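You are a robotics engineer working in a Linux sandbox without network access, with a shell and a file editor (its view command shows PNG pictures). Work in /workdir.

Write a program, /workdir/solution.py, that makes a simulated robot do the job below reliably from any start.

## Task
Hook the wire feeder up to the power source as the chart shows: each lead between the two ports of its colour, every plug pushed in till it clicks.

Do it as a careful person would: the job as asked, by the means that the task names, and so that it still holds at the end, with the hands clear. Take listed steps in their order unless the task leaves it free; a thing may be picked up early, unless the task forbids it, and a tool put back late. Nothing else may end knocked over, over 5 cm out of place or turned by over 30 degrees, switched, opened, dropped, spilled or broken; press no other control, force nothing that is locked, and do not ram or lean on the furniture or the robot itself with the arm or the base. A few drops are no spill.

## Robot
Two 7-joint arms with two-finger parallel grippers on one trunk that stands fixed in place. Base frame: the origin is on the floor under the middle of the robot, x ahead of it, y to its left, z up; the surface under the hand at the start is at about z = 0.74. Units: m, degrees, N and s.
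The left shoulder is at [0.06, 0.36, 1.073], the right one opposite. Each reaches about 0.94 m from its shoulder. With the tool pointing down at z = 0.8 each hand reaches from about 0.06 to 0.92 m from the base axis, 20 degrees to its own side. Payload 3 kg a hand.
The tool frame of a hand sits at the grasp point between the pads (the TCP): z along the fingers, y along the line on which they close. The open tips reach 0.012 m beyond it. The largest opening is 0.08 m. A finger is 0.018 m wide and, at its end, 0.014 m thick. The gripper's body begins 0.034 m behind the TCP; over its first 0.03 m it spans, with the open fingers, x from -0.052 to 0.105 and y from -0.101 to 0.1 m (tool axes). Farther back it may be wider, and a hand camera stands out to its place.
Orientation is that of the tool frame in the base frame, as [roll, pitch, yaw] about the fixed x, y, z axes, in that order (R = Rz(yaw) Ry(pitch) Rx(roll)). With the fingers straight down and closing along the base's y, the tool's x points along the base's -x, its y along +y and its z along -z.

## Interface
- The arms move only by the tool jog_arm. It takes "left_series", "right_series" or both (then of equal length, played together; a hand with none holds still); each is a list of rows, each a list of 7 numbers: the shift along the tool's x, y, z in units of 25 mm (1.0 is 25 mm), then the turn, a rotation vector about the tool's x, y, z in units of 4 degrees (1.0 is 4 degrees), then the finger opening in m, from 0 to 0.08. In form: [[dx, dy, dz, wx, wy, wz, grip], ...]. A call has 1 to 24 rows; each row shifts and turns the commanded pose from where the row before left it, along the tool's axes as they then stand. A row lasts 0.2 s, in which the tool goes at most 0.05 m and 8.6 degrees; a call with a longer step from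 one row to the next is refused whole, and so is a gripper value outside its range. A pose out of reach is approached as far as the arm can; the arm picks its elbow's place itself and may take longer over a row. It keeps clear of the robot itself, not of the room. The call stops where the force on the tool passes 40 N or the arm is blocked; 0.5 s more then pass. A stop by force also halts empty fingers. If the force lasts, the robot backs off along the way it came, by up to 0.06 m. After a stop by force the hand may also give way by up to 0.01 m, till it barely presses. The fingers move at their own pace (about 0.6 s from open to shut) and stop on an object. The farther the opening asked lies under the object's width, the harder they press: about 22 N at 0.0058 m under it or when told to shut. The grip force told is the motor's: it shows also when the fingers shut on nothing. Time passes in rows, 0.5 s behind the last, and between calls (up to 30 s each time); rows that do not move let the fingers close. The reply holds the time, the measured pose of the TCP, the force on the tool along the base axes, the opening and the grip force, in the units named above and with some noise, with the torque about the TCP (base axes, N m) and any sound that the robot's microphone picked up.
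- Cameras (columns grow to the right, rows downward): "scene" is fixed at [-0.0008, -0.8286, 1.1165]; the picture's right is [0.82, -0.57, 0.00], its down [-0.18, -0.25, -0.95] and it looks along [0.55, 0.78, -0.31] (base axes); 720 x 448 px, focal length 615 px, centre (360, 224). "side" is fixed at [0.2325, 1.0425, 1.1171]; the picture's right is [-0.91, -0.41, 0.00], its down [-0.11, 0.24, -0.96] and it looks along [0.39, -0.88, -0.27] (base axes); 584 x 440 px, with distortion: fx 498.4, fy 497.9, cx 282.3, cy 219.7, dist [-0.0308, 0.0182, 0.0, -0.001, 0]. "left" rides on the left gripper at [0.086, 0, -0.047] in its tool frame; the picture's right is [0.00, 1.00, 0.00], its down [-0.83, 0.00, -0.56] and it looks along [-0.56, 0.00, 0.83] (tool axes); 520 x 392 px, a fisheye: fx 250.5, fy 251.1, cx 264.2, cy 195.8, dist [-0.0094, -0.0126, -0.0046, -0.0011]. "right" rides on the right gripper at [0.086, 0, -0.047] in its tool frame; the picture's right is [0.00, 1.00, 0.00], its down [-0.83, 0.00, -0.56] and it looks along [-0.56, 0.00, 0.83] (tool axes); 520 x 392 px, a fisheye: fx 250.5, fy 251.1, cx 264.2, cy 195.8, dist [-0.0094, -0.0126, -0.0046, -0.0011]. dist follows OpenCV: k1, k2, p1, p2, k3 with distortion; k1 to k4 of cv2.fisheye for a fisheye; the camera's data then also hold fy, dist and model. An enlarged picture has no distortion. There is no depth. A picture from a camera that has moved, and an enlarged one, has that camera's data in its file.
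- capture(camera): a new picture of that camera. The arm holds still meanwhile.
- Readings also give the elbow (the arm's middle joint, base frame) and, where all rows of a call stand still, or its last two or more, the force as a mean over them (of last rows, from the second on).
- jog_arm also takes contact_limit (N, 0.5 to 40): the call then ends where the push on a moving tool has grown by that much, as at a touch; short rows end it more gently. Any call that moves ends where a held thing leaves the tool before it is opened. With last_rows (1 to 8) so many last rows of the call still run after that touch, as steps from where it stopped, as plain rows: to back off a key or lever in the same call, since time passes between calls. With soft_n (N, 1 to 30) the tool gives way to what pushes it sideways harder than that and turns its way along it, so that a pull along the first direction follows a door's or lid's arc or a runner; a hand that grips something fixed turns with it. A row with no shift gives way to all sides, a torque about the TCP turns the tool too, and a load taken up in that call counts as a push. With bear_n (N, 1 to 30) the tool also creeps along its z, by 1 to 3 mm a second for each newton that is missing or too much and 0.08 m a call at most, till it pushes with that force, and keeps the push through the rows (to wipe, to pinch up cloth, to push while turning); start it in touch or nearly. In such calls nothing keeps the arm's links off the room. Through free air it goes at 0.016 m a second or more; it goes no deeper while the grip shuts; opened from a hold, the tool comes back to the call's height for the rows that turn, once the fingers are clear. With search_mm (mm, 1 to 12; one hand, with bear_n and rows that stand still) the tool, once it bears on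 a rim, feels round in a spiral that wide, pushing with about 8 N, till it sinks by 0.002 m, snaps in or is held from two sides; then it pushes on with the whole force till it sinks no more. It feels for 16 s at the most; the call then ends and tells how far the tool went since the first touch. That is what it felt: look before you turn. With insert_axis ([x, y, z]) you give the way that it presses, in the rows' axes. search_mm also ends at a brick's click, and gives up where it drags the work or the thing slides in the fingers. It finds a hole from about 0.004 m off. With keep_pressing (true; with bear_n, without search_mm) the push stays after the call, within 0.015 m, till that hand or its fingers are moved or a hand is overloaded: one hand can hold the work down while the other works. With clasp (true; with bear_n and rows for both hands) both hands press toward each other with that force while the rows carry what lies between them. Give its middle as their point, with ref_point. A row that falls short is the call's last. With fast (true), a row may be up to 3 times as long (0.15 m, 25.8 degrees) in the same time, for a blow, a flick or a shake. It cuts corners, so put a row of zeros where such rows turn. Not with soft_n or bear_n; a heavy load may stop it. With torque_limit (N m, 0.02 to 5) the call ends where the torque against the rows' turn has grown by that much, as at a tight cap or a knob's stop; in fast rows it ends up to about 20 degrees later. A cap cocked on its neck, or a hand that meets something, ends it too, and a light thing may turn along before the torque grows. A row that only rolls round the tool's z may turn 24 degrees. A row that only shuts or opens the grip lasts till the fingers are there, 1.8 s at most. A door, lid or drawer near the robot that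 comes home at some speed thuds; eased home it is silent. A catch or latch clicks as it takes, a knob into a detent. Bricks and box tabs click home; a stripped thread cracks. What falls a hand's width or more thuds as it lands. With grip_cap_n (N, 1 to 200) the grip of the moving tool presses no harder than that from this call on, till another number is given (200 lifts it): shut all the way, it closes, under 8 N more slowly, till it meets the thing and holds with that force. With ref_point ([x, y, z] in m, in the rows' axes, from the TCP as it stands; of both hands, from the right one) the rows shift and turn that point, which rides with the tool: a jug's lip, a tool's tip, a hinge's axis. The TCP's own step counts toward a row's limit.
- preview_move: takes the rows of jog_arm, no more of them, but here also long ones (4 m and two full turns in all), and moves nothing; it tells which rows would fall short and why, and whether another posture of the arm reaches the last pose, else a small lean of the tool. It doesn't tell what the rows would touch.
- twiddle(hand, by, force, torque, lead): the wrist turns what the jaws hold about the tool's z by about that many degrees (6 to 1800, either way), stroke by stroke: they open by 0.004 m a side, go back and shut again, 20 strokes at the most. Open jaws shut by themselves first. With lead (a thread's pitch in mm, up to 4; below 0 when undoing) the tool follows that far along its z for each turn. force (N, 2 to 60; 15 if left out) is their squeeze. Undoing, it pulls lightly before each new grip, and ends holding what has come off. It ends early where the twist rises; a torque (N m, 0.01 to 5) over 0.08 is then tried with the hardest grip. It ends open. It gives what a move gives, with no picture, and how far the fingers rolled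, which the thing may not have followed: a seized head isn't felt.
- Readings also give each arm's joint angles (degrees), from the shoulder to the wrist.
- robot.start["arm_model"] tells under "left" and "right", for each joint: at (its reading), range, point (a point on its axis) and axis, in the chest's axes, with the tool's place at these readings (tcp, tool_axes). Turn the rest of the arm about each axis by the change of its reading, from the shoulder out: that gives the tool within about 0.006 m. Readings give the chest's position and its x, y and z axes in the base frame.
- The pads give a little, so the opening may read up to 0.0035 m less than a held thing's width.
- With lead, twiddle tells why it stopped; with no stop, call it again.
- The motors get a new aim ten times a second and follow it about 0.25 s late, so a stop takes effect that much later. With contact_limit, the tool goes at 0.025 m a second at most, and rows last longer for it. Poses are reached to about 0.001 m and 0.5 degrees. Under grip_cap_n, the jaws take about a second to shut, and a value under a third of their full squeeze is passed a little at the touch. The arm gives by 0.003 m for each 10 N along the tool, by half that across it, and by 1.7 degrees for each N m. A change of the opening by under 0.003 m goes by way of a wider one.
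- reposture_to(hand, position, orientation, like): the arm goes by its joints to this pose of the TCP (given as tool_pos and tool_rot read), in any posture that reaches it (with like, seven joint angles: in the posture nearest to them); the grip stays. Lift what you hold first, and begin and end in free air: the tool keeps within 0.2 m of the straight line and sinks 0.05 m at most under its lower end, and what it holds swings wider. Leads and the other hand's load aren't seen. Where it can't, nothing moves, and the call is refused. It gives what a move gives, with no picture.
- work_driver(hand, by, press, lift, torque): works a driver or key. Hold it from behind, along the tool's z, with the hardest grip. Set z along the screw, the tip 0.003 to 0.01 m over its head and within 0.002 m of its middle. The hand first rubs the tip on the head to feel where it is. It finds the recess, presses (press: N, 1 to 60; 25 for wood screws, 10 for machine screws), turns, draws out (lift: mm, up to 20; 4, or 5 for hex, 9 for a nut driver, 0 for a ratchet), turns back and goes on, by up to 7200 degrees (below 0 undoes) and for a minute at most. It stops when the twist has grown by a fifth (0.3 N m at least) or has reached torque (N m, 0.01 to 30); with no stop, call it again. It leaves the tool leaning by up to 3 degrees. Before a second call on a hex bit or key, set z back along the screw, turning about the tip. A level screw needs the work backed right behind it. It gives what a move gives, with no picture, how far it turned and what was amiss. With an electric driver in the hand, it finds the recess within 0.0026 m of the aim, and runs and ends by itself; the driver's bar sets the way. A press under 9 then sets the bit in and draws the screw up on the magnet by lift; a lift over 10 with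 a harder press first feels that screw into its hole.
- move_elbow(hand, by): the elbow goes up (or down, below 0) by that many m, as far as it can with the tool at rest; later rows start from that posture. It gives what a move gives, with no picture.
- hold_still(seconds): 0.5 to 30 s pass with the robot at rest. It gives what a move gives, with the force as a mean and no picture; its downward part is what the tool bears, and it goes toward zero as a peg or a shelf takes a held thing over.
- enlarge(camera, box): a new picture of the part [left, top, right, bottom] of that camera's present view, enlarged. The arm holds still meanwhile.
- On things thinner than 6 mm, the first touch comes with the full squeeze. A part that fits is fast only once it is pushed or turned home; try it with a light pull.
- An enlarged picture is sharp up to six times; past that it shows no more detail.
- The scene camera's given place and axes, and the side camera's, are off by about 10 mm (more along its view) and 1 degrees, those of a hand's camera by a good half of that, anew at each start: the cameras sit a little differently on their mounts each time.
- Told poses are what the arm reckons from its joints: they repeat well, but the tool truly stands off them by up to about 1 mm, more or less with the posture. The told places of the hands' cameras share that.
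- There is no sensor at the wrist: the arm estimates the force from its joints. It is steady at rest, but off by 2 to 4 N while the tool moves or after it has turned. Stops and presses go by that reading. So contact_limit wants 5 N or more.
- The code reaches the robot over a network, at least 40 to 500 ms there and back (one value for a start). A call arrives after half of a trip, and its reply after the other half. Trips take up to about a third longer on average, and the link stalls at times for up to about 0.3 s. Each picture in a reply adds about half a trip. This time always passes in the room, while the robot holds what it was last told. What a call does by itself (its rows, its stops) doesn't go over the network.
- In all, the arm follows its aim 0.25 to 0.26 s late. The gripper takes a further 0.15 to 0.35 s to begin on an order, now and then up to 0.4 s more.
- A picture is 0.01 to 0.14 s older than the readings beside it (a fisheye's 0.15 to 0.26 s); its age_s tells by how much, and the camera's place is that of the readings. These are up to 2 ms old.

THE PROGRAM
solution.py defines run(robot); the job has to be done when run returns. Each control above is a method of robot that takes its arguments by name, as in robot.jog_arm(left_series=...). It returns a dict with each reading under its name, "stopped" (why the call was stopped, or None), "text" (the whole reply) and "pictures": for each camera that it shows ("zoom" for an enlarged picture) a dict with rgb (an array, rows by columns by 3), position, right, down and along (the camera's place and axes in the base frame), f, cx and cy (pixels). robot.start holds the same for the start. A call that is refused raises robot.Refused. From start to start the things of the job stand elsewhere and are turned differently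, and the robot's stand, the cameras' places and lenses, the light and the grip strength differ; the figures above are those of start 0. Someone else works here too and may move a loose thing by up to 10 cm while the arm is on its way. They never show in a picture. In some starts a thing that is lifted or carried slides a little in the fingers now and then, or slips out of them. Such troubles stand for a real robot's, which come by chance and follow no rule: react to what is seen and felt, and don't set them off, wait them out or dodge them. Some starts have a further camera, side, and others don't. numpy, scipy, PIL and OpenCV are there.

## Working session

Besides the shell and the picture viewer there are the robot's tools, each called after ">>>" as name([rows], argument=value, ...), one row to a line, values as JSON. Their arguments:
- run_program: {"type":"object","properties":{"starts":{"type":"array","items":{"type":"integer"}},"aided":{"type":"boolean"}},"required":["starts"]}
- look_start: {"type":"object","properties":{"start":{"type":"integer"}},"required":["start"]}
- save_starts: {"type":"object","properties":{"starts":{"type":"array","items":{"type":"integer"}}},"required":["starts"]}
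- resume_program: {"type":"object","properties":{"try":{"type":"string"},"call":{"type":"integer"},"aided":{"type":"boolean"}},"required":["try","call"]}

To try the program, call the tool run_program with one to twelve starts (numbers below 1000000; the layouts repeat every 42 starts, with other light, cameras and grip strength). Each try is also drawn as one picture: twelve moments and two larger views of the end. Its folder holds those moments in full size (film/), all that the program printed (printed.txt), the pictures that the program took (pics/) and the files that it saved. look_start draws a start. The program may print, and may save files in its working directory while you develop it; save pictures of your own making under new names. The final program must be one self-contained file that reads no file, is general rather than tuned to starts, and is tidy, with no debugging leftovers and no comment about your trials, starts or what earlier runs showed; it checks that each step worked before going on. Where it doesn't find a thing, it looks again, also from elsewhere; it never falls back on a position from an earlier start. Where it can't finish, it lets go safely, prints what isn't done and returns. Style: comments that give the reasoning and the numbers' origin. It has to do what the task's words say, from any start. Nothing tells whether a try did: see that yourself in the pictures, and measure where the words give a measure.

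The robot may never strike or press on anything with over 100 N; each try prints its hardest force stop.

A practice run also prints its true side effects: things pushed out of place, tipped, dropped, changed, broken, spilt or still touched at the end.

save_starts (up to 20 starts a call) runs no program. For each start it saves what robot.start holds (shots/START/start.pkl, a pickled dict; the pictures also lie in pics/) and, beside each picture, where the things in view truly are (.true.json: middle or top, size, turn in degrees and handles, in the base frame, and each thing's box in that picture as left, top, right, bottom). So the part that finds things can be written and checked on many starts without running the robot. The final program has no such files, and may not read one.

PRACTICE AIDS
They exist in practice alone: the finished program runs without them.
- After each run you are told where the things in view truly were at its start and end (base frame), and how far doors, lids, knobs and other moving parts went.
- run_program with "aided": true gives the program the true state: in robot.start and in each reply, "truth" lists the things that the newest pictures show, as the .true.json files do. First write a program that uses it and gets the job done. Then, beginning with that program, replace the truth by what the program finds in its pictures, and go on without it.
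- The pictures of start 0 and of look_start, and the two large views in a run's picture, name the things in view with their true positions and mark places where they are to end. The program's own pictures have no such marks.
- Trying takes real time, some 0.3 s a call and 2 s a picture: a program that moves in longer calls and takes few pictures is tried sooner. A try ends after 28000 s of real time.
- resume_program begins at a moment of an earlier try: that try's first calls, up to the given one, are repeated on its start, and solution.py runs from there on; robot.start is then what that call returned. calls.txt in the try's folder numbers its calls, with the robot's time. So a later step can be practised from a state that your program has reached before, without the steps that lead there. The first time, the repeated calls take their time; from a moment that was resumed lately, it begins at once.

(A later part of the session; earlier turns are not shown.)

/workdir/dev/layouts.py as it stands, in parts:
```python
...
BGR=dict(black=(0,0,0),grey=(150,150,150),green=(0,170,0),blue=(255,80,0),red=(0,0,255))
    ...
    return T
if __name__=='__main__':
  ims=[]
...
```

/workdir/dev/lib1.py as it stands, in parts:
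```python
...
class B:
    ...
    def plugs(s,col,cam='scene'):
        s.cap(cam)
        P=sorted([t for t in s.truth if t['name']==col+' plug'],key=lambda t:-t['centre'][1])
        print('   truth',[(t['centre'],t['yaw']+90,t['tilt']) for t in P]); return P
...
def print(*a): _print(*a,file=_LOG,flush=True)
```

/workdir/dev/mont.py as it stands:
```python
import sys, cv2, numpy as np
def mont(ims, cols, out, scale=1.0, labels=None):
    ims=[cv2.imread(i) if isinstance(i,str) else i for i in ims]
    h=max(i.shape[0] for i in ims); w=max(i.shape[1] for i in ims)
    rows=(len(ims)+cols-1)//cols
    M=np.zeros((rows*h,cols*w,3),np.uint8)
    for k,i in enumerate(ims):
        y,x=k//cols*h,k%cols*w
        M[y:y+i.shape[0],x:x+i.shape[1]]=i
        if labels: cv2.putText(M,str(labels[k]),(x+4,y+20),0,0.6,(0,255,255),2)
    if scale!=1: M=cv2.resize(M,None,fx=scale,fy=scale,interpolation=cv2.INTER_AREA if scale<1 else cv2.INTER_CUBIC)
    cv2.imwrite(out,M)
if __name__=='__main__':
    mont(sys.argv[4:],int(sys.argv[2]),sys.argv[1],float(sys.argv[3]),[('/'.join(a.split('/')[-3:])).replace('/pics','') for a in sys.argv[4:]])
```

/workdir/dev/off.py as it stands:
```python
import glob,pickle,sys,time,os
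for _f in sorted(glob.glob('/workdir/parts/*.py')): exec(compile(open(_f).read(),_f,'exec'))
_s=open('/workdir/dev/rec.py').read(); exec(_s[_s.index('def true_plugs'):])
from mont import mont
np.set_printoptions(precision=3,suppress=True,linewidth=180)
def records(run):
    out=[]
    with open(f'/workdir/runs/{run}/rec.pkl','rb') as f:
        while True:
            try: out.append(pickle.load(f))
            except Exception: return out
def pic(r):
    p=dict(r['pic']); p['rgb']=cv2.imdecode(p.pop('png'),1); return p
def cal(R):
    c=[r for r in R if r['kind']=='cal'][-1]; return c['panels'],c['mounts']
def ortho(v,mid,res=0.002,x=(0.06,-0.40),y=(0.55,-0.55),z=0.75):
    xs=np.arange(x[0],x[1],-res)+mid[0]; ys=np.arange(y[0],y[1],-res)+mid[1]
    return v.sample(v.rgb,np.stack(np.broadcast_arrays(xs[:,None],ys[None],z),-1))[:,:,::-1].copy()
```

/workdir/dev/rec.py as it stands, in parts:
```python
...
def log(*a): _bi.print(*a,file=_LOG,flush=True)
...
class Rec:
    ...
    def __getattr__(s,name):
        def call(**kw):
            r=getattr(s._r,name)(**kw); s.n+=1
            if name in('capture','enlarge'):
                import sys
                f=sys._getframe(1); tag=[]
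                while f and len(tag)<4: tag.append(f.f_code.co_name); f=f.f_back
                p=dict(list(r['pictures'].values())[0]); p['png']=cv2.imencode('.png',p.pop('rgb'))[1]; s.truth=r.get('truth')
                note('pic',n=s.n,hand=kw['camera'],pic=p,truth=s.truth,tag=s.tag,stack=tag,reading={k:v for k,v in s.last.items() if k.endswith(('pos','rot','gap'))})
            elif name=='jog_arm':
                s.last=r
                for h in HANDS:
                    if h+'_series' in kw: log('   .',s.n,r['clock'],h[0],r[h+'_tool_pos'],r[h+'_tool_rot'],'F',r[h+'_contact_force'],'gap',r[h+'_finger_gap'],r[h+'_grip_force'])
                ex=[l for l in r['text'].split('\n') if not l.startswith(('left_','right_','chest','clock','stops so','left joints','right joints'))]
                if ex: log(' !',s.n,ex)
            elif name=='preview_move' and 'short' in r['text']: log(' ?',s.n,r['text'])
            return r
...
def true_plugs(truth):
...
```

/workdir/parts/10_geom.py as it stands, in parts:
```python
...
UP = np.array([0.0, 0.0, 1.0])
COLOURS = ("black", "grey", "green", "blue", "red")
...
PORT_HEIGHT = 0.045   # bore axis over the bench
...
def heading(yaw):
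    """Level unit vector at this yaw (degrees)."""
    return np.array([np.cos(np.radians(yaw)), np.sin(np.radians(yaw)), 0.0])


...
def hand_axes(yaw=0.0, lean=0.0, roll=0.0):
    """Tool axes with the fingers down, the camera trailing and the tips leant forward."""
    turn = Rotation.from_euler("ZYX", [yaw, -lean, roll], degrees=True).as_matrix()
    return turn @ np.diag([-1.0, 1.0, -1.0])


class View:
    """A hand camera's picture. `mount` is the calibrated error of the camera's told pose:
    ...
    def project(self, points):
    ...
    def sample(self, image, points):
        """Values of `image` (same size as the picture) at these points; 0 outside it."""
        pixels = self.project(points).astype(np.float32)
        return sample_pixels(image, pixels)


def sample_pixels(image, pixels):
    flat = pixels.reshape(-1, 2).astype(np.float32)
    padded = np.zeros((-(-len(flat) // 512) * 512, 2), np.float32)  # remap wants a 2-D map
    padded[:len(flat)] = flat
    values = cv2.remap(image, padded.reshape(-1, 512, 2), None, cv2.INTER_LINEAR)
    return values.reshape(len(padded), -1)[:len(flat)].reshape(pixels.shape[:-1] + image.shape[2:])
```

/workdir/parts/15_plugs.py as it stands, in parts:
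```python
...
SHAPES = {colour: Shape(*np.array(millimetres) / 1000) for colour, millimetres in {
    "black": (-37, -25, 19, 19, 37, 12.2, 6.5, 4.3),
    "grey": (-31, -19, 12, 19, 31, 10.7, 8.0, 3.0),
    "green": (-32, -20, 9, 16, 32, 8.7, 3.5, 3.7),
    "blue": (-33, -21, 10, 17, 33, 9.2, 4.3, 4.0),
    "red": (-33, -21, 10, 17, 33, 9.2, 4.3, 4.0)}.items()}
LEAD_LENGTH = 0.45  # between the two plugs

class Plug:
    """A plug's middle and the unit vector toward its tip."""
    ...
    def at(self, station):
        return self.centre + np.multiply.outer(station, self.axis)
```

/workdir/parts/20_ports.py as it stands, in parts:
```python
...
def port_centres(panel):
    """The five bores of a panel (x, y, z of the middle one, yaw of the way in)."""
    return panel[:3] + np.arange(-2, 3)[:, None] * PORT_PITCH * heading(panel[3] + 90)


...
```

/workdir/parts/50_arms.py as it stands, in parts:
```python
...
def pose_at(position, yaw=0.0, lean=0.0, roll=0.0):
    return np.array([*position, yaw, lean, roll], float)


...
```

```bash
cd /workdir/dev && cat > show_held.py <<'E'
from off import *
ims=[];lab=[]
for s in (2,4,6):
    R=records(f'008_start{s}')
    for r in [r for r in R if r.get('tag')=='held2'][:8]:
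        p=pic(r); ims.append(p['rgb'][:,:,::-1]); lab.append(f"{s} n{r['n']} {r['hand'][0]}")
print(p['rgb'].shape,{k:v for k,v in p.items() if k!='rgb'})
mont(ims,6,'/tmp/a.png',scale=260/ims[0].shape[1],labels=lab)
E
python show_held.py
```

```text
(520, 520, 3) {'position': array([ 0.614, -0.142,  0.835]), 'right': array([-0.123,  0.992,  0.011]), 'down': array([0.772, 0.088, 0.629]), 'along': array([ 0.623,  0.086, -0.777]), 'f': 555.1, 'cx': 257.1, 'cy': -91.7, 'age_s': 0.246}
```

View /tmp/a.png

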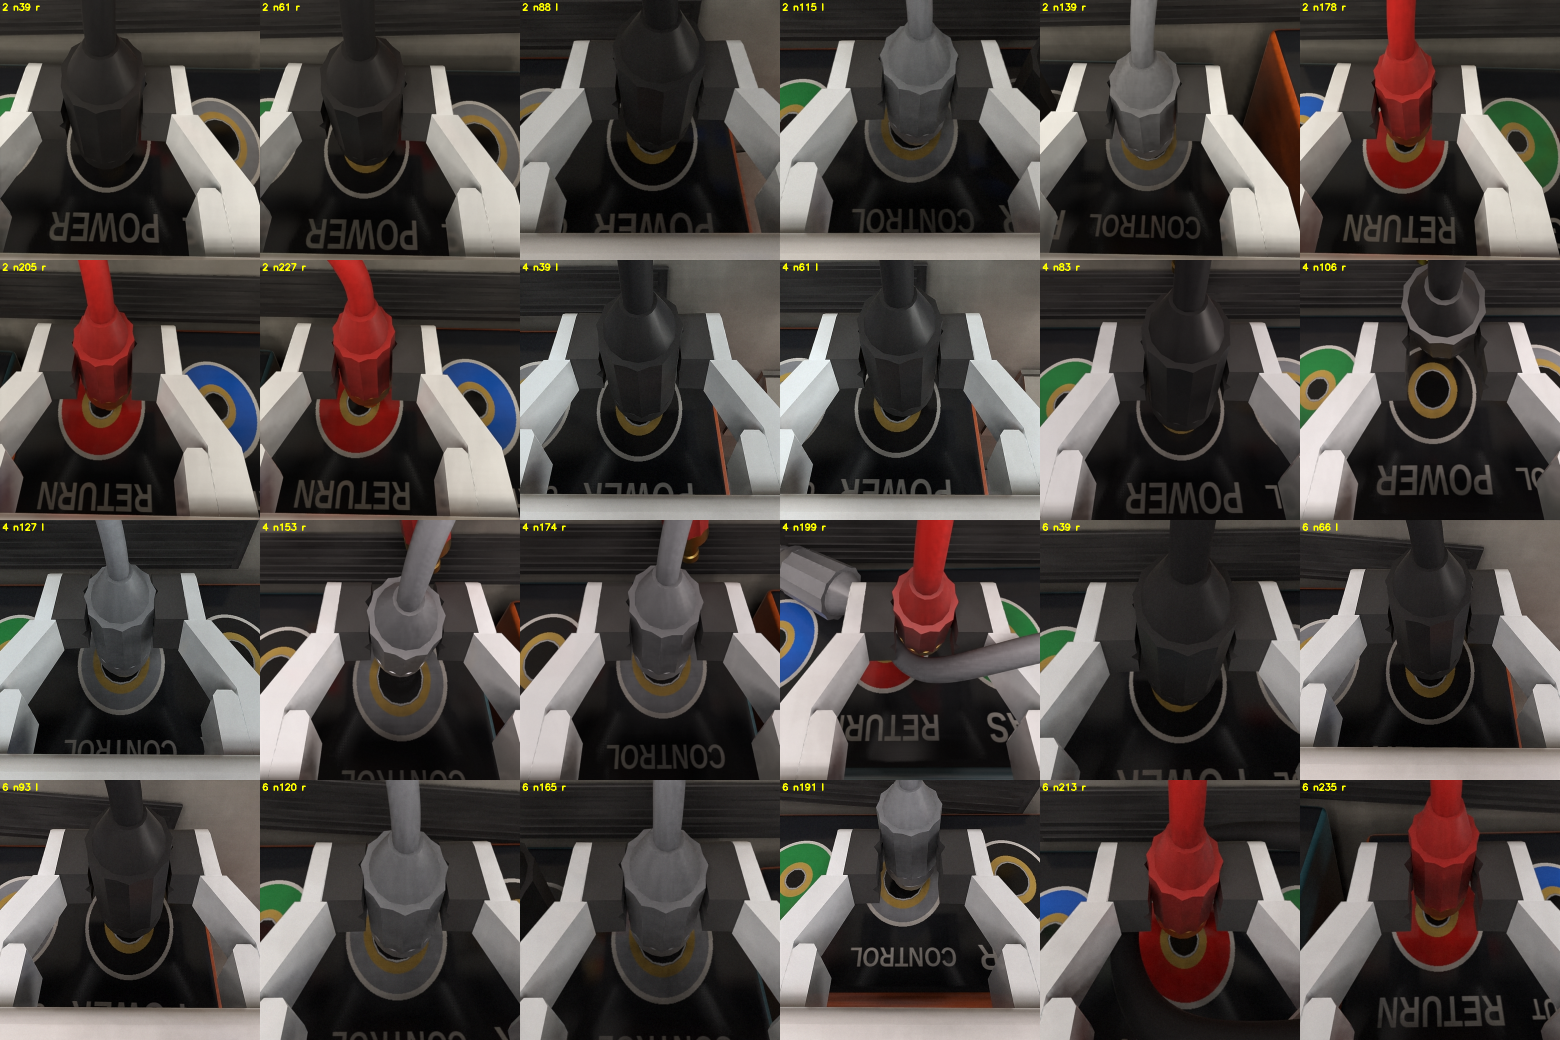

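```bash
cd /workdir/dev && cat > show_held.py <<'E'
from off import *
ims=[];lab=[]
R=records('008_start1')
seen=set()
for r in R:
    if r.get('tag') in('held1','look'):
        tcp=np.array(r['reading'][r['hand']+'_tool_pos']); p=pic(r); v=View(p,cal(R)[1][r['hand']])
        P=true_plugs(r['truth']); q=min(P,key=lambda q:np.linalg.norm(v.project(q.centre)-260))
        if (q.colour,r['tag']) in seen or q.colour=='blue': continue
        seen.add((q.colour,r['tag'])); im=(255*(p['rgb'][:,:,::-1]/255)**0.7).astype(np.uint8)
        im=im[0:400,60:460] if r['tag']=='held1' else cv2.resize(im[110:410,110:410],(400,400),interpolation=cv2.INTER_CUBIC)
        ims.append((r['tag'],im))
mont([i for t,i in sorted(ims,key=lambda t:t[0])],4,'/tmp/a.png')
E
python show_held.py
```

```text
(no output)
```

View /tmp/a.png

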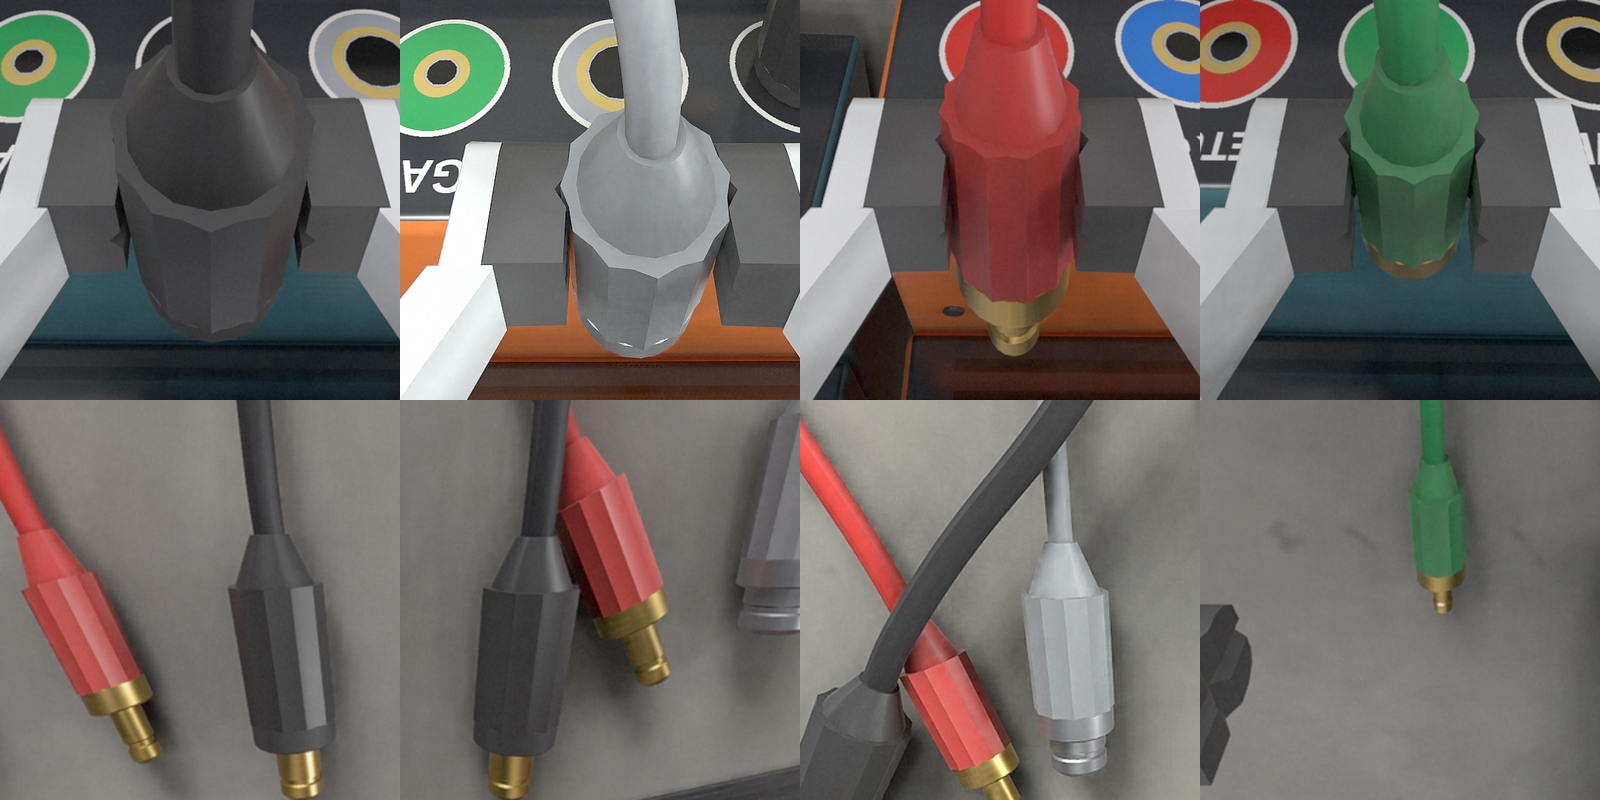

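```bash
cd /workdir/dev && cat > col0.py <<'E'
from off import *
def feats(v,mid):
    L=np.log(cv2.GaussianBlur(v.rgb.astype(np.float32),(0,0),0.7)+8)
    g=np.stack(np.broadcast_arrays(np.linspace(-0.3,-0.08,30)[:,None]+mid[0],np.linspace(-.25,.25,50)[None]+v.position[1],0.74),-1)
    b=np.median(v.sample(L,g).reshape(-1,3),0); L=L-b
    return np.stack([L.mean(2),L[...,2]-L[...,0],L[...,1]-(L[...,0]+L[...,2])/2],-1),np.exp(b)-8
ims=[]
for s in range(8):
    R=records(f'008_start{s}'); panels,mounts=cal(R); mid=(panels[0][:3]+panels[1][:3])/2
    for r in [r for r in R if r.get('tag')=='survey'][:2]:
        v=View(pic(r),mounts[r['hand']]); F,b=feats(v,mid); o=f"{s}{r['hand'][0]} {b.round().astype(int)}"
        for c in COLOURS:
            P=[p for p in true_plugs(r['truth']) if p.colour==c and abs(p.centre[1]-v.position[1])<0.3]
            o+=f" {c[:3]}"+(str((np.median(np.vstack([v.sample(F,p.at(np.linspace(-.015,.005,8))) for p in P]),0)*100).round().astype(int)) if P else ' '*13)
        P=[p for p in true_plugs(r['truth']) if p.colour!='grey' and abs(p.centre[1]-v.position[1])<0.3]
        print(o,'brass',(np.median(np.vstack([v.sample(F,p.at(np.linspace(.026,.031,4))) for p in P]),0)*100).round().astype(int))
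        if r['hand']=='right' and s in(0,3,4,5): ims+= [v.rgb[:,:,::-1],cv2.cvtColor(np.clip(128+F[...,0]*150,0,255).astype(np.uint8),8),cv2.cvtColor(np.clip(128+F[...,1]*600,0,255).astype(np.uint8),8)]
mont(ims,3,'/tmp/a.png',scale=0.85)
E
python col0.py
```

```text
0l [70 66 60] bla[-50   8  -2] gre[30 14 -2] gre              blu[-25 129  -5] red[-18 -95 -48] brass [-34 -78  22]
0r [89 83 76] bla[-99   8  -3] gre[ 5 14 -2] gre[-41  32  61] blu              red[ -59 -108  -53] brass [-58 -72  19]
1l [91 90 84] bla[-79   7  -2] gre[21 13 -1] gre              blu[-26 124  -6] red[ -9 -84 -44] brass [-38 -76  19]
1r [95 92 87] bla[-112    4   -4] gre[ 2 13 -3] gre[-47  30  57] blu              red[ -62 -110  -54] brass [-62 -67  15]
2l [81 75 69] bla[-84   6  -3] gre[ 7 14  0] gre              blu[-33 128  -4] red[-44 -98 -48] brass [-51 -79  20]
2r [97 90 80] bla[-91   6  -3] gre[ 0 13 -2] gre[-40  30  58] blu              red[ -55 -112  -55] brass [-70 -68  16]
3l [93 86 78] bla[-74   9  -2] gre              gre              blu[-20 126  -6] red[-42 -99 -49] brass [-59 -74  18]
3r [127 116 100] bla              gre[-8 14 -2] gre[-57  21  30] blu              red[ -56 -111  -55] brass [-57 -28   4]
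4l [80 78 72] bla[-85   8  -2] gre              gre              blu[-41  82  -6] red[ -37 -102  -52] brass [-36 -61  12]
4r [84 76 70] bla[-67   9  -3] gre[-2 14 -2] gre[-45  20  29] blu              red[ -55 -112  -55] brass [-55 -68  15]
5l [88 87 83] bla[-76   8  -1] gre              gre              blu[-26 131  -4] red[-35 -96 -48] brass [-60 -82  20]
5r [82 78 72] bla[-102    5   -3] gre[ 5 14 -2] gre[-45  34  62] blu              red[ -55 -112  -55] brass [-73 -74  16]
6l [92 85 79] bla[-88   9  -2] gre              gre              blu[ -8 112  -9] red[ -52 -103  -51] brass [-60 -70  18]
6r [91 85 78] bla              gre[-2 13 -2] gre[-45  31  61] blu              red[ -53 -112  -55] brass [-63 -65  16]
7l [97 94 92] bla[-84   7  -1] gre              gre              blu[-37 127  -4] red[ -55 -104  -50] brass [-58 -71  19]
7r [96 95 92] bla[-94   6  -3] gre[-5 12 -2] gre[13 20 30] blu              red[ -46 -108  -54] brass [-64 -62  14]
```

View /tmp/a.png

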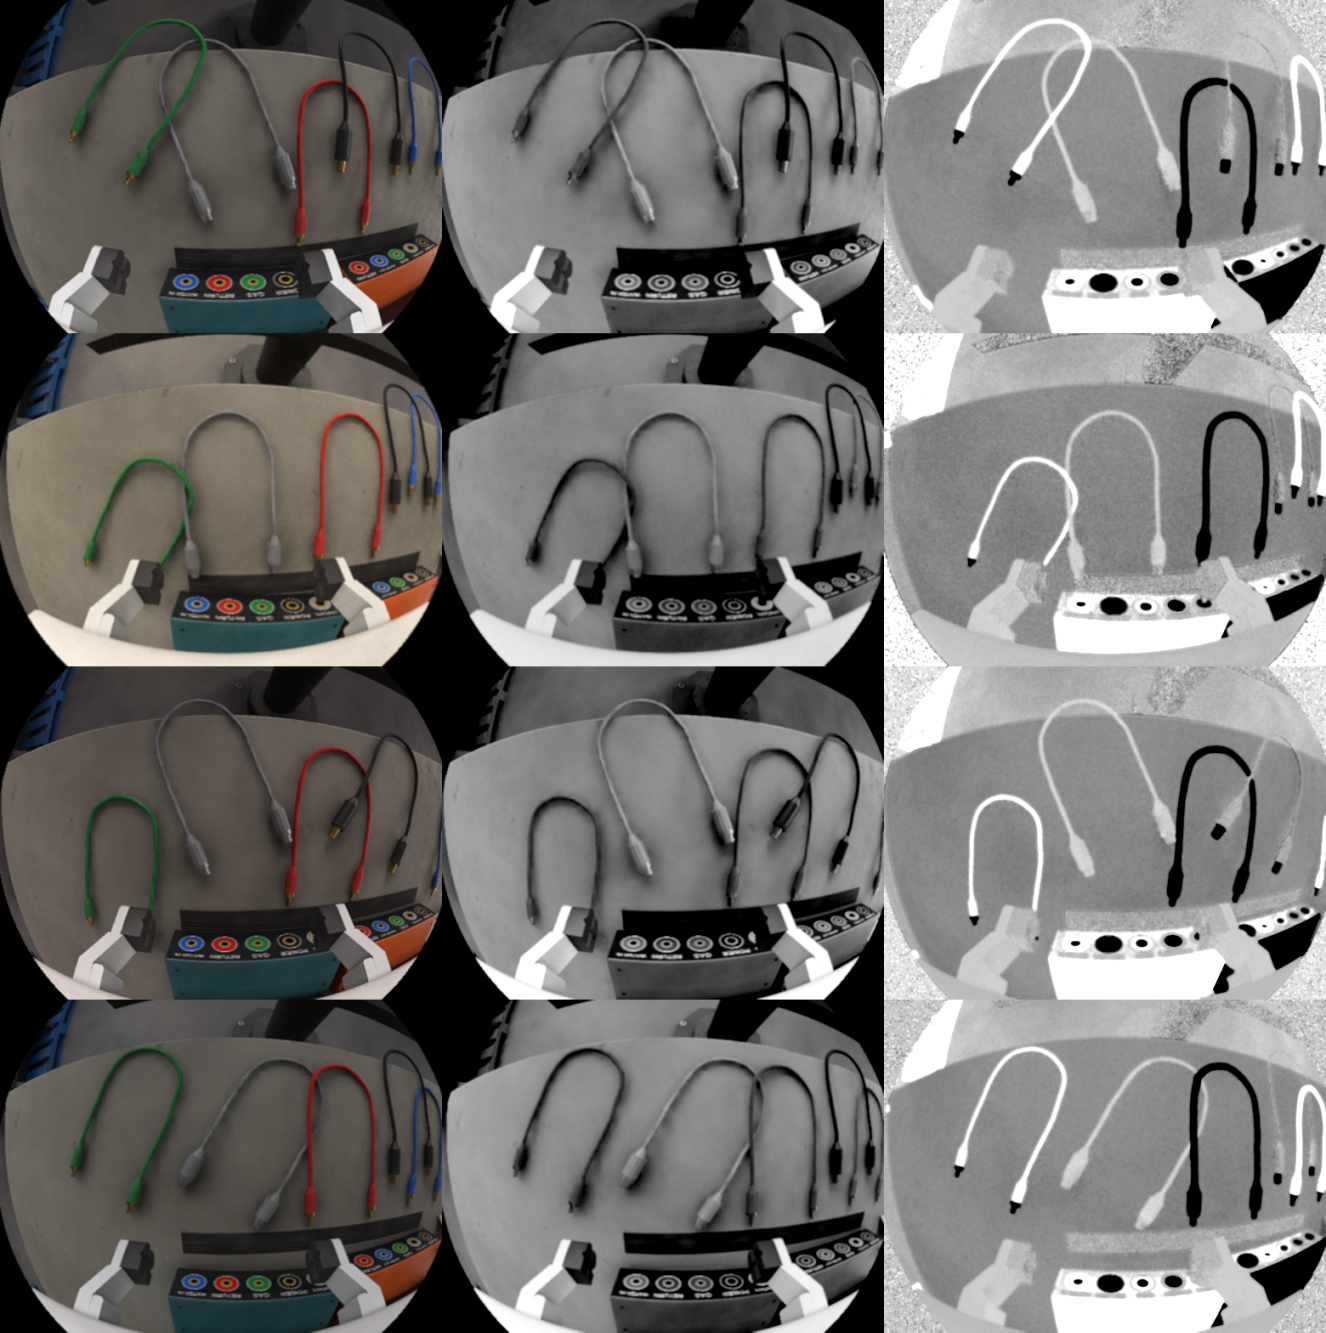

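```bash
cd /workdir/dev && cat > col1.py <<'E'
from off import *
exec(open('col0.py').read().split('ims=[]')[0])
for s in range(8):
    R=records(f'008_start{s}'); panels,mounts=cal(R); mid=(panels[0][:3]+panels[1][:3])/2
    o=f'{s} '
    for r,pn in zip([r for r in R if r.get('tag')=='survey'][:2],panels):
        v=View(pic(r),mounts[r['hand']]); F,b=feats(v,mid)
        g=lambda x,z:np.array([[mid[0]+x,v.position[1]+y,z] for y in np.linspace(-.07,.07,40)])
        o+=' strip'+str((np.median(v.sample(F,g(-0.03,.74)),0)*100).round().astype(int))+' panel'+str((np.median(v.sample(F,g(pn[0]-mid[0],.755)),0)*100).round().astype(int))+' noise'+str((v.sample(F,g(-0.03,.74)).std(0)*100).round().astype(int))
    T={t['name']:t for r in R if r.get('truth') for t in r['truth'] if 'plug' not in t['name'] and 'corners' not in t}
    print(o); print('    ',[(n[:6],(np.array(t['centre'])-mid)[:2].round(3).tolist(),t['size'],t['yaw']+90) for n,t in T.items()])
E
python col1.py
```

```text
0  strip[-68   4  -1] panel[-118   21   -4] noise[8 1 1] strip[-63   5  -1] panel[-114   20   -3] noise[7 1 1]
     [('power ', [0.194, 0.149], [0.264, 0.39, 0.293], 2.0), ('wire f', [0.195, -0.142], [0.264, 0.39, 0.253], 0.0)]
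1  strip[-98   6  -1] panel[-116   20   -3] noise[13  2  1] strip[-93   7  -2] panel[-113   16   -4] noise[7 1 1]
     [('power ', [0.179, 0.143], [0.264, 0.39, 0.293], 0.0), ('wire f', [0.211, -0.152], [0.264, 0.39, 0.253], -3.0), ('hook-u', [0.164, 0.536], [0.3, 0.163, 0.213], -16.0)]
2  strip[-95   6   0] panel[-109   16   -2] noise[7 2 2] strip[-80   6  -2] panel[-113   15   -2] noise[5 1 1]
     [('power ', [0.184, 0.142], [0.264, 0.39, 0.293], 0.0), ('wire f', [0.205, -0.155], [0.264, 0.39, 0.253], -3.0), ('hook-u', [0.19, 0.483], [0.3, 0.163, 0.213], 18.0)]
3  strip[-83   4  -1] panel[-113   16   -2] noise[4 1 1] strip[-79   3  -2] panel[-135   21   -4] noise[23  3  1]
     [('power ', [0.195, 0.14], [0.264, 0.39, 0.293], 0.0), ('wire f', [0.194, -0.154], [0.264, 0.39, 0.253], -3.0), ('hook-u', [0.096, 0.523], [0.3, 0.163, 0.213], -11.0)]
4  strip[-92   7  -2] panel[-117   18   -3] noise[25  3  2] strip[-94   6  -2] panel[-119   19   -4] noise[10  1  1]
     [('power ', [0.2, 0.144], [0.264, 0.39, 0.293], 0.0), ('wire f', [0.189, -0.151], [0.264, 0.39, 0.253], 2.0), ('hook-u', [0.163, 0.475], [0.3, 0.163, 0.213], -2.0)]
5  strip[-92   7  -1] panel[-120   23   -4] noise[17  3  2] strip[-88   7  -2] panel[-101   14   -2] noise[6 1 1]
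     [('hook-u', [0.076, 0.478], [0.3, 0.163, 0.213], -13.0), ('power ', [0.185, 0.151], [0.264, 0.39, 0.293], 3.0), ('wire f', [0.205, -0.15], [0.264, 0.39, 0.253], -2.0)]
6  strip[-99   6  -1] panel[-112   17   -3] noise[23  2  2] strip[-88   6  -3] panel[-113   18   -3] noise[14  2  2]
     [('power ', [0.196, 0.163], [0.264, 0.39, 0.293], 7.0), ('wire f', [0.192, -0.134], [0.264, 0.39, 0.253], -2.0), ('hook-u', [0.132, 0.548], [0.3, 0.163, 0.213], -7.0)]
7  strip[-79   5   0] panel[-106   16   -2] noise[5 2 2] strip[-76   5  -1] panel[-115   17   -3] noise[4 1 1]
     [('power ', [0.195, 0.139], [0.264, 0.39, 0.293], 0.0), ('hook-u', [0.074, 0.482], [0.3, 0.163, 0.213], -5.0), ('wire f', [0.195, -0.139], [0.264, 0.39, 0.253], 0.0)]
```

```bash
cd /workdir && cat > parts/30_sight.py <<'E'


# ---------------------------------------------------------------- finding the leads

# Colours as log ratios to the bench's (brightness, blue/red, green/magenta), which cancels
# exposure and colour cast: mean and spread, measured in the hand cameras' pictures.
PAINTS = {
    "bench": ((-0.10, 0.00, 0.00), (0.28, 0.030, 0.03)),
    "black": ((-0.85, 0.06, -0.02), (0.30, 0.035, 0.03)),
    "grey": ((0.05, 0.135, -0.02), (0.28, 0.035, 0.03)),
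    "green": ((-0.45, 0.29, 0.56), (0.35, 0.100, 0.16)),
    "blue": ((-0.30, 1.15, -0.05), (0.35, 0.300, 0.06)),
    "red": ((-0.50, -0.98, -0.48), (0.35, 0.250, 0.14)),
    "brass": ((-0.50, -0.65, 0.16), (0.50, 0.180, 0.07))}


class Sight(View):
    """A view with each pixel's probability of showing each paint."""

    def __init__(self, picture, mount, tool, gap, site):
        super().__init__(picture, mount)
        self.tool, self.gap = tool, gap
        logs = np.log(cv2.GaussianBlur(self.rgb.astype(np.float32), (0, 0), 0.7) + 8)
        bench = site.grid(0.01, (-0.32, -0.06), 0.7, 0.0)
        bench = bench[self.weight(bench) > 0]
        logs -= np.median(self.sample(logs, bench) if len(bench) > 100 else logs.reshape(-1, 3), axis=0)
        ratios = logs @ np.float32([[1 / 3, -1, -0.5], [1 / 3, 0, 1], [1 / 3, 1, -0.5]])
        odds = {name: np.exp(-0.5 * (((ratios - np.float32(mean)) / np.float32(spread)) ** 2).sum(2))
                for name, (mean, spread) in PAINTS.items()}
        total = sum(odds.values()) + 0.003
        self.paint = {name: value / total for name, value in odds.items()}
        # Where blue blurs into the bench it passes through the grey lead's colour.
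        self.paint["grey"] *= 1 - cv2.dilate(self.paint["blue"], np.ones((5, 5)))

    def weight(self, points):
        """How well these points are seen: 0 outside the picture and behind the hand itself."""
        rays = points - self.position
        distance = np.linalg.norm(rays, axis=-1)
        pixels = self.project(points)
        inside = np.all((pixels > 0) & (pixels < np.array(self.rgb.shape[1::-1]) - 1), axis=-1)
        axes = hand_axes(*self.tool[3:])
        eye, local = (self.position - self.tool[:3]) @ axes, rays @ axes
        share = (0.01 - eye[0]) / np.minimum(local[..., 0], -1e-6)  # of the way, at the fingers
        y, z = eye[1] + share * local[..., 1], eye[2] + share * local[..., 2]
        finger = (np.abs(np.abs(y) - self.gap / 2 - 0.012) < 0.016) & (z < 0.015)
        hidden = (share < 1) & (finger | (z < -0.028))
        return (inside & ~hidden & (rays @ self.axes[2] > 0.54 * distance)) / distance ** 4


def seen(sights, paint, points):
    """Probability of `paint` at these points, averaged over the sights that show them."""
    weights = np.array([sight.weight(points) for sight in sights])
    values = np.array([sight.sample(sight.paint[paint], points) for sight in sights])
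    return (weights * values).sum(0) / (weights.sum(0) + 1e-6)


def plug_template(colour):
    """(paint, weight, [(station, sideways)]): what a plug shows from above, and what not."""
    s = SHAPES[colour]
    barrel = np.linspace(s.neck + 0.002, s.collar - 0.003, 5)
    pin = np.linspace(s.shoulder + 0.003, s.tip - 0.003, 3)
    tail = s.rear - np.array([0.004, 0.012, 0.020])
    beside = [(t, side * (s.radius + 0.005)) for t in barrel[::2] for side in (-1, 1)]
    beside += [(t, side * 0.010) for t in tail[:2] for side in (-1, 1)]
    beside += [(s.tip + 0.007, side) for side in (-0.004, 0, 0.004)]
    return [(colour, 0.5, [(t, side * s.radius) for t in barrel for side in (-0.65, 0, 0.65)]),
            ("grey" if colour == "grey" else "brass", 0.3, [(t, 0) for t in pin]),
            (colour, 0.2, [(t, 0) for t in (*tail, s.rear + 0.005)]),
            (colour, -0.5, beside)]


def find_plugs(sights, colour, grid):
    """(score, plug) pairs for a level `grid` of places, best first; a plug in full view scores 1."""
    step = grid[1, 0, 0] - grid[0, 0, 0]
    maps = {paint: seen(sights, paint, grid).astype(np.float32) for paint in (colour, "brass")}
    cells = np.argwhere(ndimage.gaussian_filter(maps[colour], 0.004 / step) > 0.4)
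    if not len(cells):
        return []
    axes = np.array([heading(yaw) for yaw in range(0, 360, 10)])
    frames = np.stack([axes, np.cross(UP, axes)], 1)[..., :2]
    scores = 0
    for paint, weight, points in plug_template(colour):
        pixels = np.float32(cells)[:, None, None] + np.float32(np.array(points) @ frames / step)
        scores = scores + weight * sample_pixels(maps[paint], pixels[..., ::-1]).mean(-1)
    best, found = scores.max(1), []
    while len(found) < 4 and best.max() > 0.3:
        k = best.argmax()
        found.append((float(best[k]), Plug(colour, grid[tuple(cells[k])], axes[scores[k].argmax()])))
        best[np.linalg.norm(cells - cells[k], axis=1) * step < 0.03] = 0
    return found


def trace(sights, plugs, bench):
    """(score, points) of the best cable of the right length between two plugs: a beam search
    in space for a smooth line that has the lead's colour, with none on either side of it."""
    colour, shape = plugs[0].colour, plugs[0].shape
    step, floor = LEAD_LENGTH / LINKS, bench + shape.lead_radius
    turns, tilts = (np.radians(a).ravel() for a in np.meshgrid([-36, -24, -14, -6, 0, 6, 14, 24, 36], [-14, 0, 14]))
    paths, score, shown = plugs[0].at(shape.rear)[None, None], np.zeros(1), np.zeros(1)
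    yaw, pitch = np.radians([plugs[0].yaw + 180]), np.radians([-plugs[0].pitch])
    end = plugs[1].at(shape.rear - step)
    for left in range(LINKS - 2, -1, -1):
        parent = np.repeat(np.arange(len(paths)), len(turns))
        bend = np.tile(turns ** 2 + tilts ** 2, len(paths))
        yaw, pitch = (yaw[:, None] + turns).ravel(), (pitch[:, None] + tilts).ravel()
        start = paths[parent, -1]
        pitch = np.maximum(pitch, np.arcsin(np.clip((floor - start[:, 2]) / step, -1, 1)))
        way = np.stack([np.cos(yaw) * np.cos(pitch), np.sin(yaw) * np.cos(pitch), np.sin(pitch)], 1)
        point, side = start + step * way, np.cross(UP, way) * (shape.lead_radius + 0.003)
        values = seen(sights, colour, np.array([point, start + step / 2 * way, point + side, point - side]))
        ridge = values[:2].mean(0) - 0.6 * values[2:].mean(0)
        score = score[parent] + ridge - 1.5 * bend - 4 * (point[:, 2] - floor)
        short = np.maximum(np.linalg.norm(point - end, axis=1) - left * step, 0)
        order = np.argsort((short / 0.012) ** 2 - score)[:1500]
        # One path to a cell keeps rivals alive past crossings and hidden stretches.
        cell = np.rint(np.column_stack([point / [0.004, 0.004, 0.008], yaw / 0.25])[order])
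        keep = order[np.sort(np.unique(cell @ [1, 1e3, 1e6, 1e9], return_index=True)[1])[:120]]
        paths = np.concatenate([paths[parent[keep]], point[keep, None]], 1)
        score, shown, yaw, pitch = score[keep], shown[parent[keep]] + ridge[keep], yaw[keep], pitch[keep]
    missed = np.linalg.norm(paths[0, -1] - end)
    return shown[0] / LINKS - 5 * missed, np.vstack([paths[0], plugs[1].at(shape.rear)])
E
sed -i 's/^LEAD_LENGTH = 0.45  # between the two plugs/LEAD_LENGTH = 0.45  # between the two plugs\nLINKS = 30          # straight pieces in which a cable is traced/' parts/15_plugs.py
cat > dev/t_survey.py <<'E'
from off import *
from layouts import BGR
ORDER=[['red','blue','green','grey','black'],['blue','red','green','black','grey']]
class S0:
    def __init__(s,panels):
        s.mid=(panels[0][:3]+panels[1][:3])/2; s.bench=s.mid[2]-PORT_HEIGHT
        s.home={c:[Plug(c,port_centres(panels[m])[ORDER[m].index(c)]-heading(panels[m][3])*SHAPES[c].shoulder,heading(panels[m][3])) for m in (0,1)] for c in COLOURS}
    def grid(s,step,ahead,wide,height):
        xs,ys=s.mid[0]+np.arange(*ahead,step),s.mid[1]+np.arange(-wide,wide,step)
        return np.stack(np.broadcast_arrays(xs[:,None],ys[None],s.bench+height),-1)
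def tool_of(r):
    h=r['hand']; ax=Rotation.from_euler('xyz',r['reading'][h+'_tool_rot'],degrees=True).as_matrix()
    y,p,ro=Rotation.from_matrix(ax@hand_axes()).as_euler('ZYX',degrees=True); return pose_at(r['reading'][h+'_tool_pos'],y,-p,ro)
if __name__=='__main__':
  ims=[];lab=[]
  for s in range(8):
    R=records(f'008_start{s}'); panels,mounts=cal(R); site=S0(panels)
    S=[r for r in R if r.get('tag')=='survey']
    for k in eval(sys.argv[1]):
        t0=time.time(); rs=S[2*k:2*k+2]
        V=[Sight(pic(r),mounts[r['hand']],tool_of(r),r['reading'][r['hand']+'_finger_gap'],site) for r in rs]; t1=time.time()
        P=[]
        for r in rs: P+=[p for p in true_plugs(r['truth']) if all(np.linalg.norm(p.centre-q.centre)>0.005 for q in P)]
        O=[ortho(v,site.mid,res=0.0022,x=(0.07,-0.42),y=(0.55,-0.55)) for v in V]; w=O[0].shape[1]; O[0][:,w//2:]=O[1][:,w//2:]; im=O[0]
        px=lambda p:np.rint(np.stack([(site.mid[1]+0.55-p[...,1]),(site.mid[0]+0.07-p[...,0])],-1)/0.0022).astype(np.int32)
        o=f'{s}.{k} '; tf=tt=0
        for c in COLOURS:
            T=[p for p in P if p.colour==c]; seated=[h for h in site.home[c] if any(np.linalg.norm(p.centre-h.centre)<0.01 for p in T)]
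            ta=time.time(); F=find_plugs(V,c,site.grid(0.003,(-0.36,0.14),0.66,0.01)) if len(seated)<2 else []; tf+=time.time()-ta
            F=[f for f in F if not(f[1].centre[0]>site.mid[0]-0.02 and abs(f[1].centre[1]-site.mid[1])<0.29)]
            e=[min([np.linalg.norm((p.centre-q.centre)[:2])*1000+ (100 if p.axis@q.axis<0.8 else 0) for q in T]+[999]) for _,p in F]
            ends=seated+[p for _,p in F][:2-len(seated)]; sc=0
            if len(ends)==2:
                ta=time.time(); sc,line=trace(V,ends,site.bench); tt+=time.time()-ta; cv2.polylines(im,[px(line)],False,(0,255,255) if c=='black' else (255,255,255),1)
            for p in ends: cv2.arrowedLine(im,tuple(px(p.at(-0.03))),tuple(px(p.at(0.03))),(0,255,255),1)
            o+=f"| {c[:4]} "+' '.join('%d%s'%(f[0]*100,'' if d<10 else '?' if d<25 else 'x') for f,d in list(zip(F,e))[:3-len(seated)])+' t%d '%(sc*100)
        print(o,'%.1f %.1f %.1f'%(t1-t0,tf,tt)); ims.append(im); lab.append(f'{s}.{k}')
  mont(ims[:18],3,'/tmp/a.png',labels=lab[:18])
E
cd dev && python t_survey.py "(0,5,9)"
```

```text
0.0 | blac 85 82 68x t43 | grey 93 88 65x t77 | gree 97 95 59x t77 | blue 98 95 58x t71 | red 97 94 48x t80  0.1 0.5 0.6
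0.5 | blac 78 64x t79 | grey  t83 | gree 98 96 59x t76 | blue 96 90 57x t70 | red 92? 84 63x t71  0.1 0.4 0.7
0.9 | blac 75 63x t78 | grey  t82 | gree 98 95 60x t75 | blue 97 90 57x t71 | red 88? 76 64x t68  0.1 0.4 0.7
1.0 | blac 92 76 63x t68 | grey 92 85 79x t42 | gree 90 55x 53x t60 | blue 97 91 57x t71 | red 95 95 50x t79  0.1 0.5 0.7
1.5 | blac 62 62x t71 | grey  t70 | gree 86 54x 53x t55 | blue 97 91 56x t72 | red 89 77 45x t75  0.1 0.5 0.7
1.9 | blac 58x 55x t-51 | grey  t67 | gree 87 55x 54x t55 | blue 97 90 56x t71 | red 83 80 51x t72  0.1 0.4 0.6
2.0 | blac 86 85 58x t74 | grey 91 89 84x t76 | gree 96 91 54x t76 | blue 95 91 56x t85 | red 96 96 45x t83  0.1 0.5 0.6
2.5 | blac  t74 | grey  t81 | gree 96 91 54x t78 | blue 95 91 57x t87 | red 91 79 49x t81  0.1 0.2 0.7
2.9 | blac  t63 | grey  t80 | gree 96 92 54x t79 | blue 94 90 57x t84 | red 93 51x t84  0.1 0.3 0.7
3.0 | blac 89 79 72x t68 | grey 82 79? 77x t77 | gree 97 52x 49x t40 | blue 99 95 54x t67 | red 97 95 46x t81  0.1 0.5 0.7
3.5 | blac  t68 | grey 88 76x t78 | gree 97 65? 51x t75 | blue 99 96 53x t75 | red 96 82 45x t75  0.1 0.4 0.7
3.9 | blac  t60 | grey 83 77x t75 | gree 98 69 52x t78 | blue 98 95 53x t75 | red 89x 84 46x t80  0.1 0.4 0.7
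4.0 | blac 83 75 62x t68 | grey 91 82 70x t78 | gree 78 53x 52x t60 | blue 89 54x 52x t57 | red 95 80 46x t78  0.1 0.5 0.6
4.5 | blac 78 72 60x t71 | grey 89 65x t84 | gree 85 53x 51x t60 | blue 90 56x 52x t57 | red 71? 64 49x t65  0.1 0.5 0.6
4.9 | blac 80 80 t63 | grey 90 77 67x t83 | gree 79 54x 51x t61 | blue 89 56x 52x t55 | red 95 65 52x t79  0.1 0.5 0.6
5.0 | blac 85 82 69x t69 | grey 87 85 77x t67 | gree 97 95 51x t83 | blue 97 94 67x t83 | red 95 94 50x t81  0.1 0.4 0.6
5.5 | blac  t64 | grey 75x 72x t-114 | gree 97 96 51x t84 | blue 97 87 63x t81 | red 94 92 47x t80  0.1 0.3 0.6
5.9 | blac  t65 | grey 74x 71x t-117 | gree 97 95 51x t84 | blue 98 88 62x t81 | red 57 48x t60  0.1 0.3 0.7
6.0 | blac 88 83 t72 | grey 88 85? 72x t75 | gree 97 96 51x t84 | blue 98 90 59x t69 | red 97 95 46x t78  0.1 0.5 0.7
6.5 | blac 82 54x t71 | grey 91 82 70x t77 | gree 97 96 51x t84 | blue 98 90 58x t69 | red 95 83 49x t74  0.1 0.5 0.7
6.9 | blac 59x 57x t36 | grey 64x 63x t-20 | gree 97 97 51x t84 | blue 98 90 59x t70 | red 79 44x t70  0.1 0.5 0.7
7.0 | blac 84 83 61x t68 | grey 85 84 71x t77 | gree 91 57x 55x t54 | blue 99 95 55x t86 | red 93 92 46x t80  0.1 0.5 0.7
7.5 | blac  t70 | grey  t81 | gree 91 56x 54x t47 | blue 99 95 55x t83 | red 96 94 47x t79  0.1 0.2 0.7
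7.9 | blac  t69 | grey  t79 | gree 91 57x 55x t58 | blue 99 94 54x t83 | red 57x 54x t54  0.1 0.2 0.7
```

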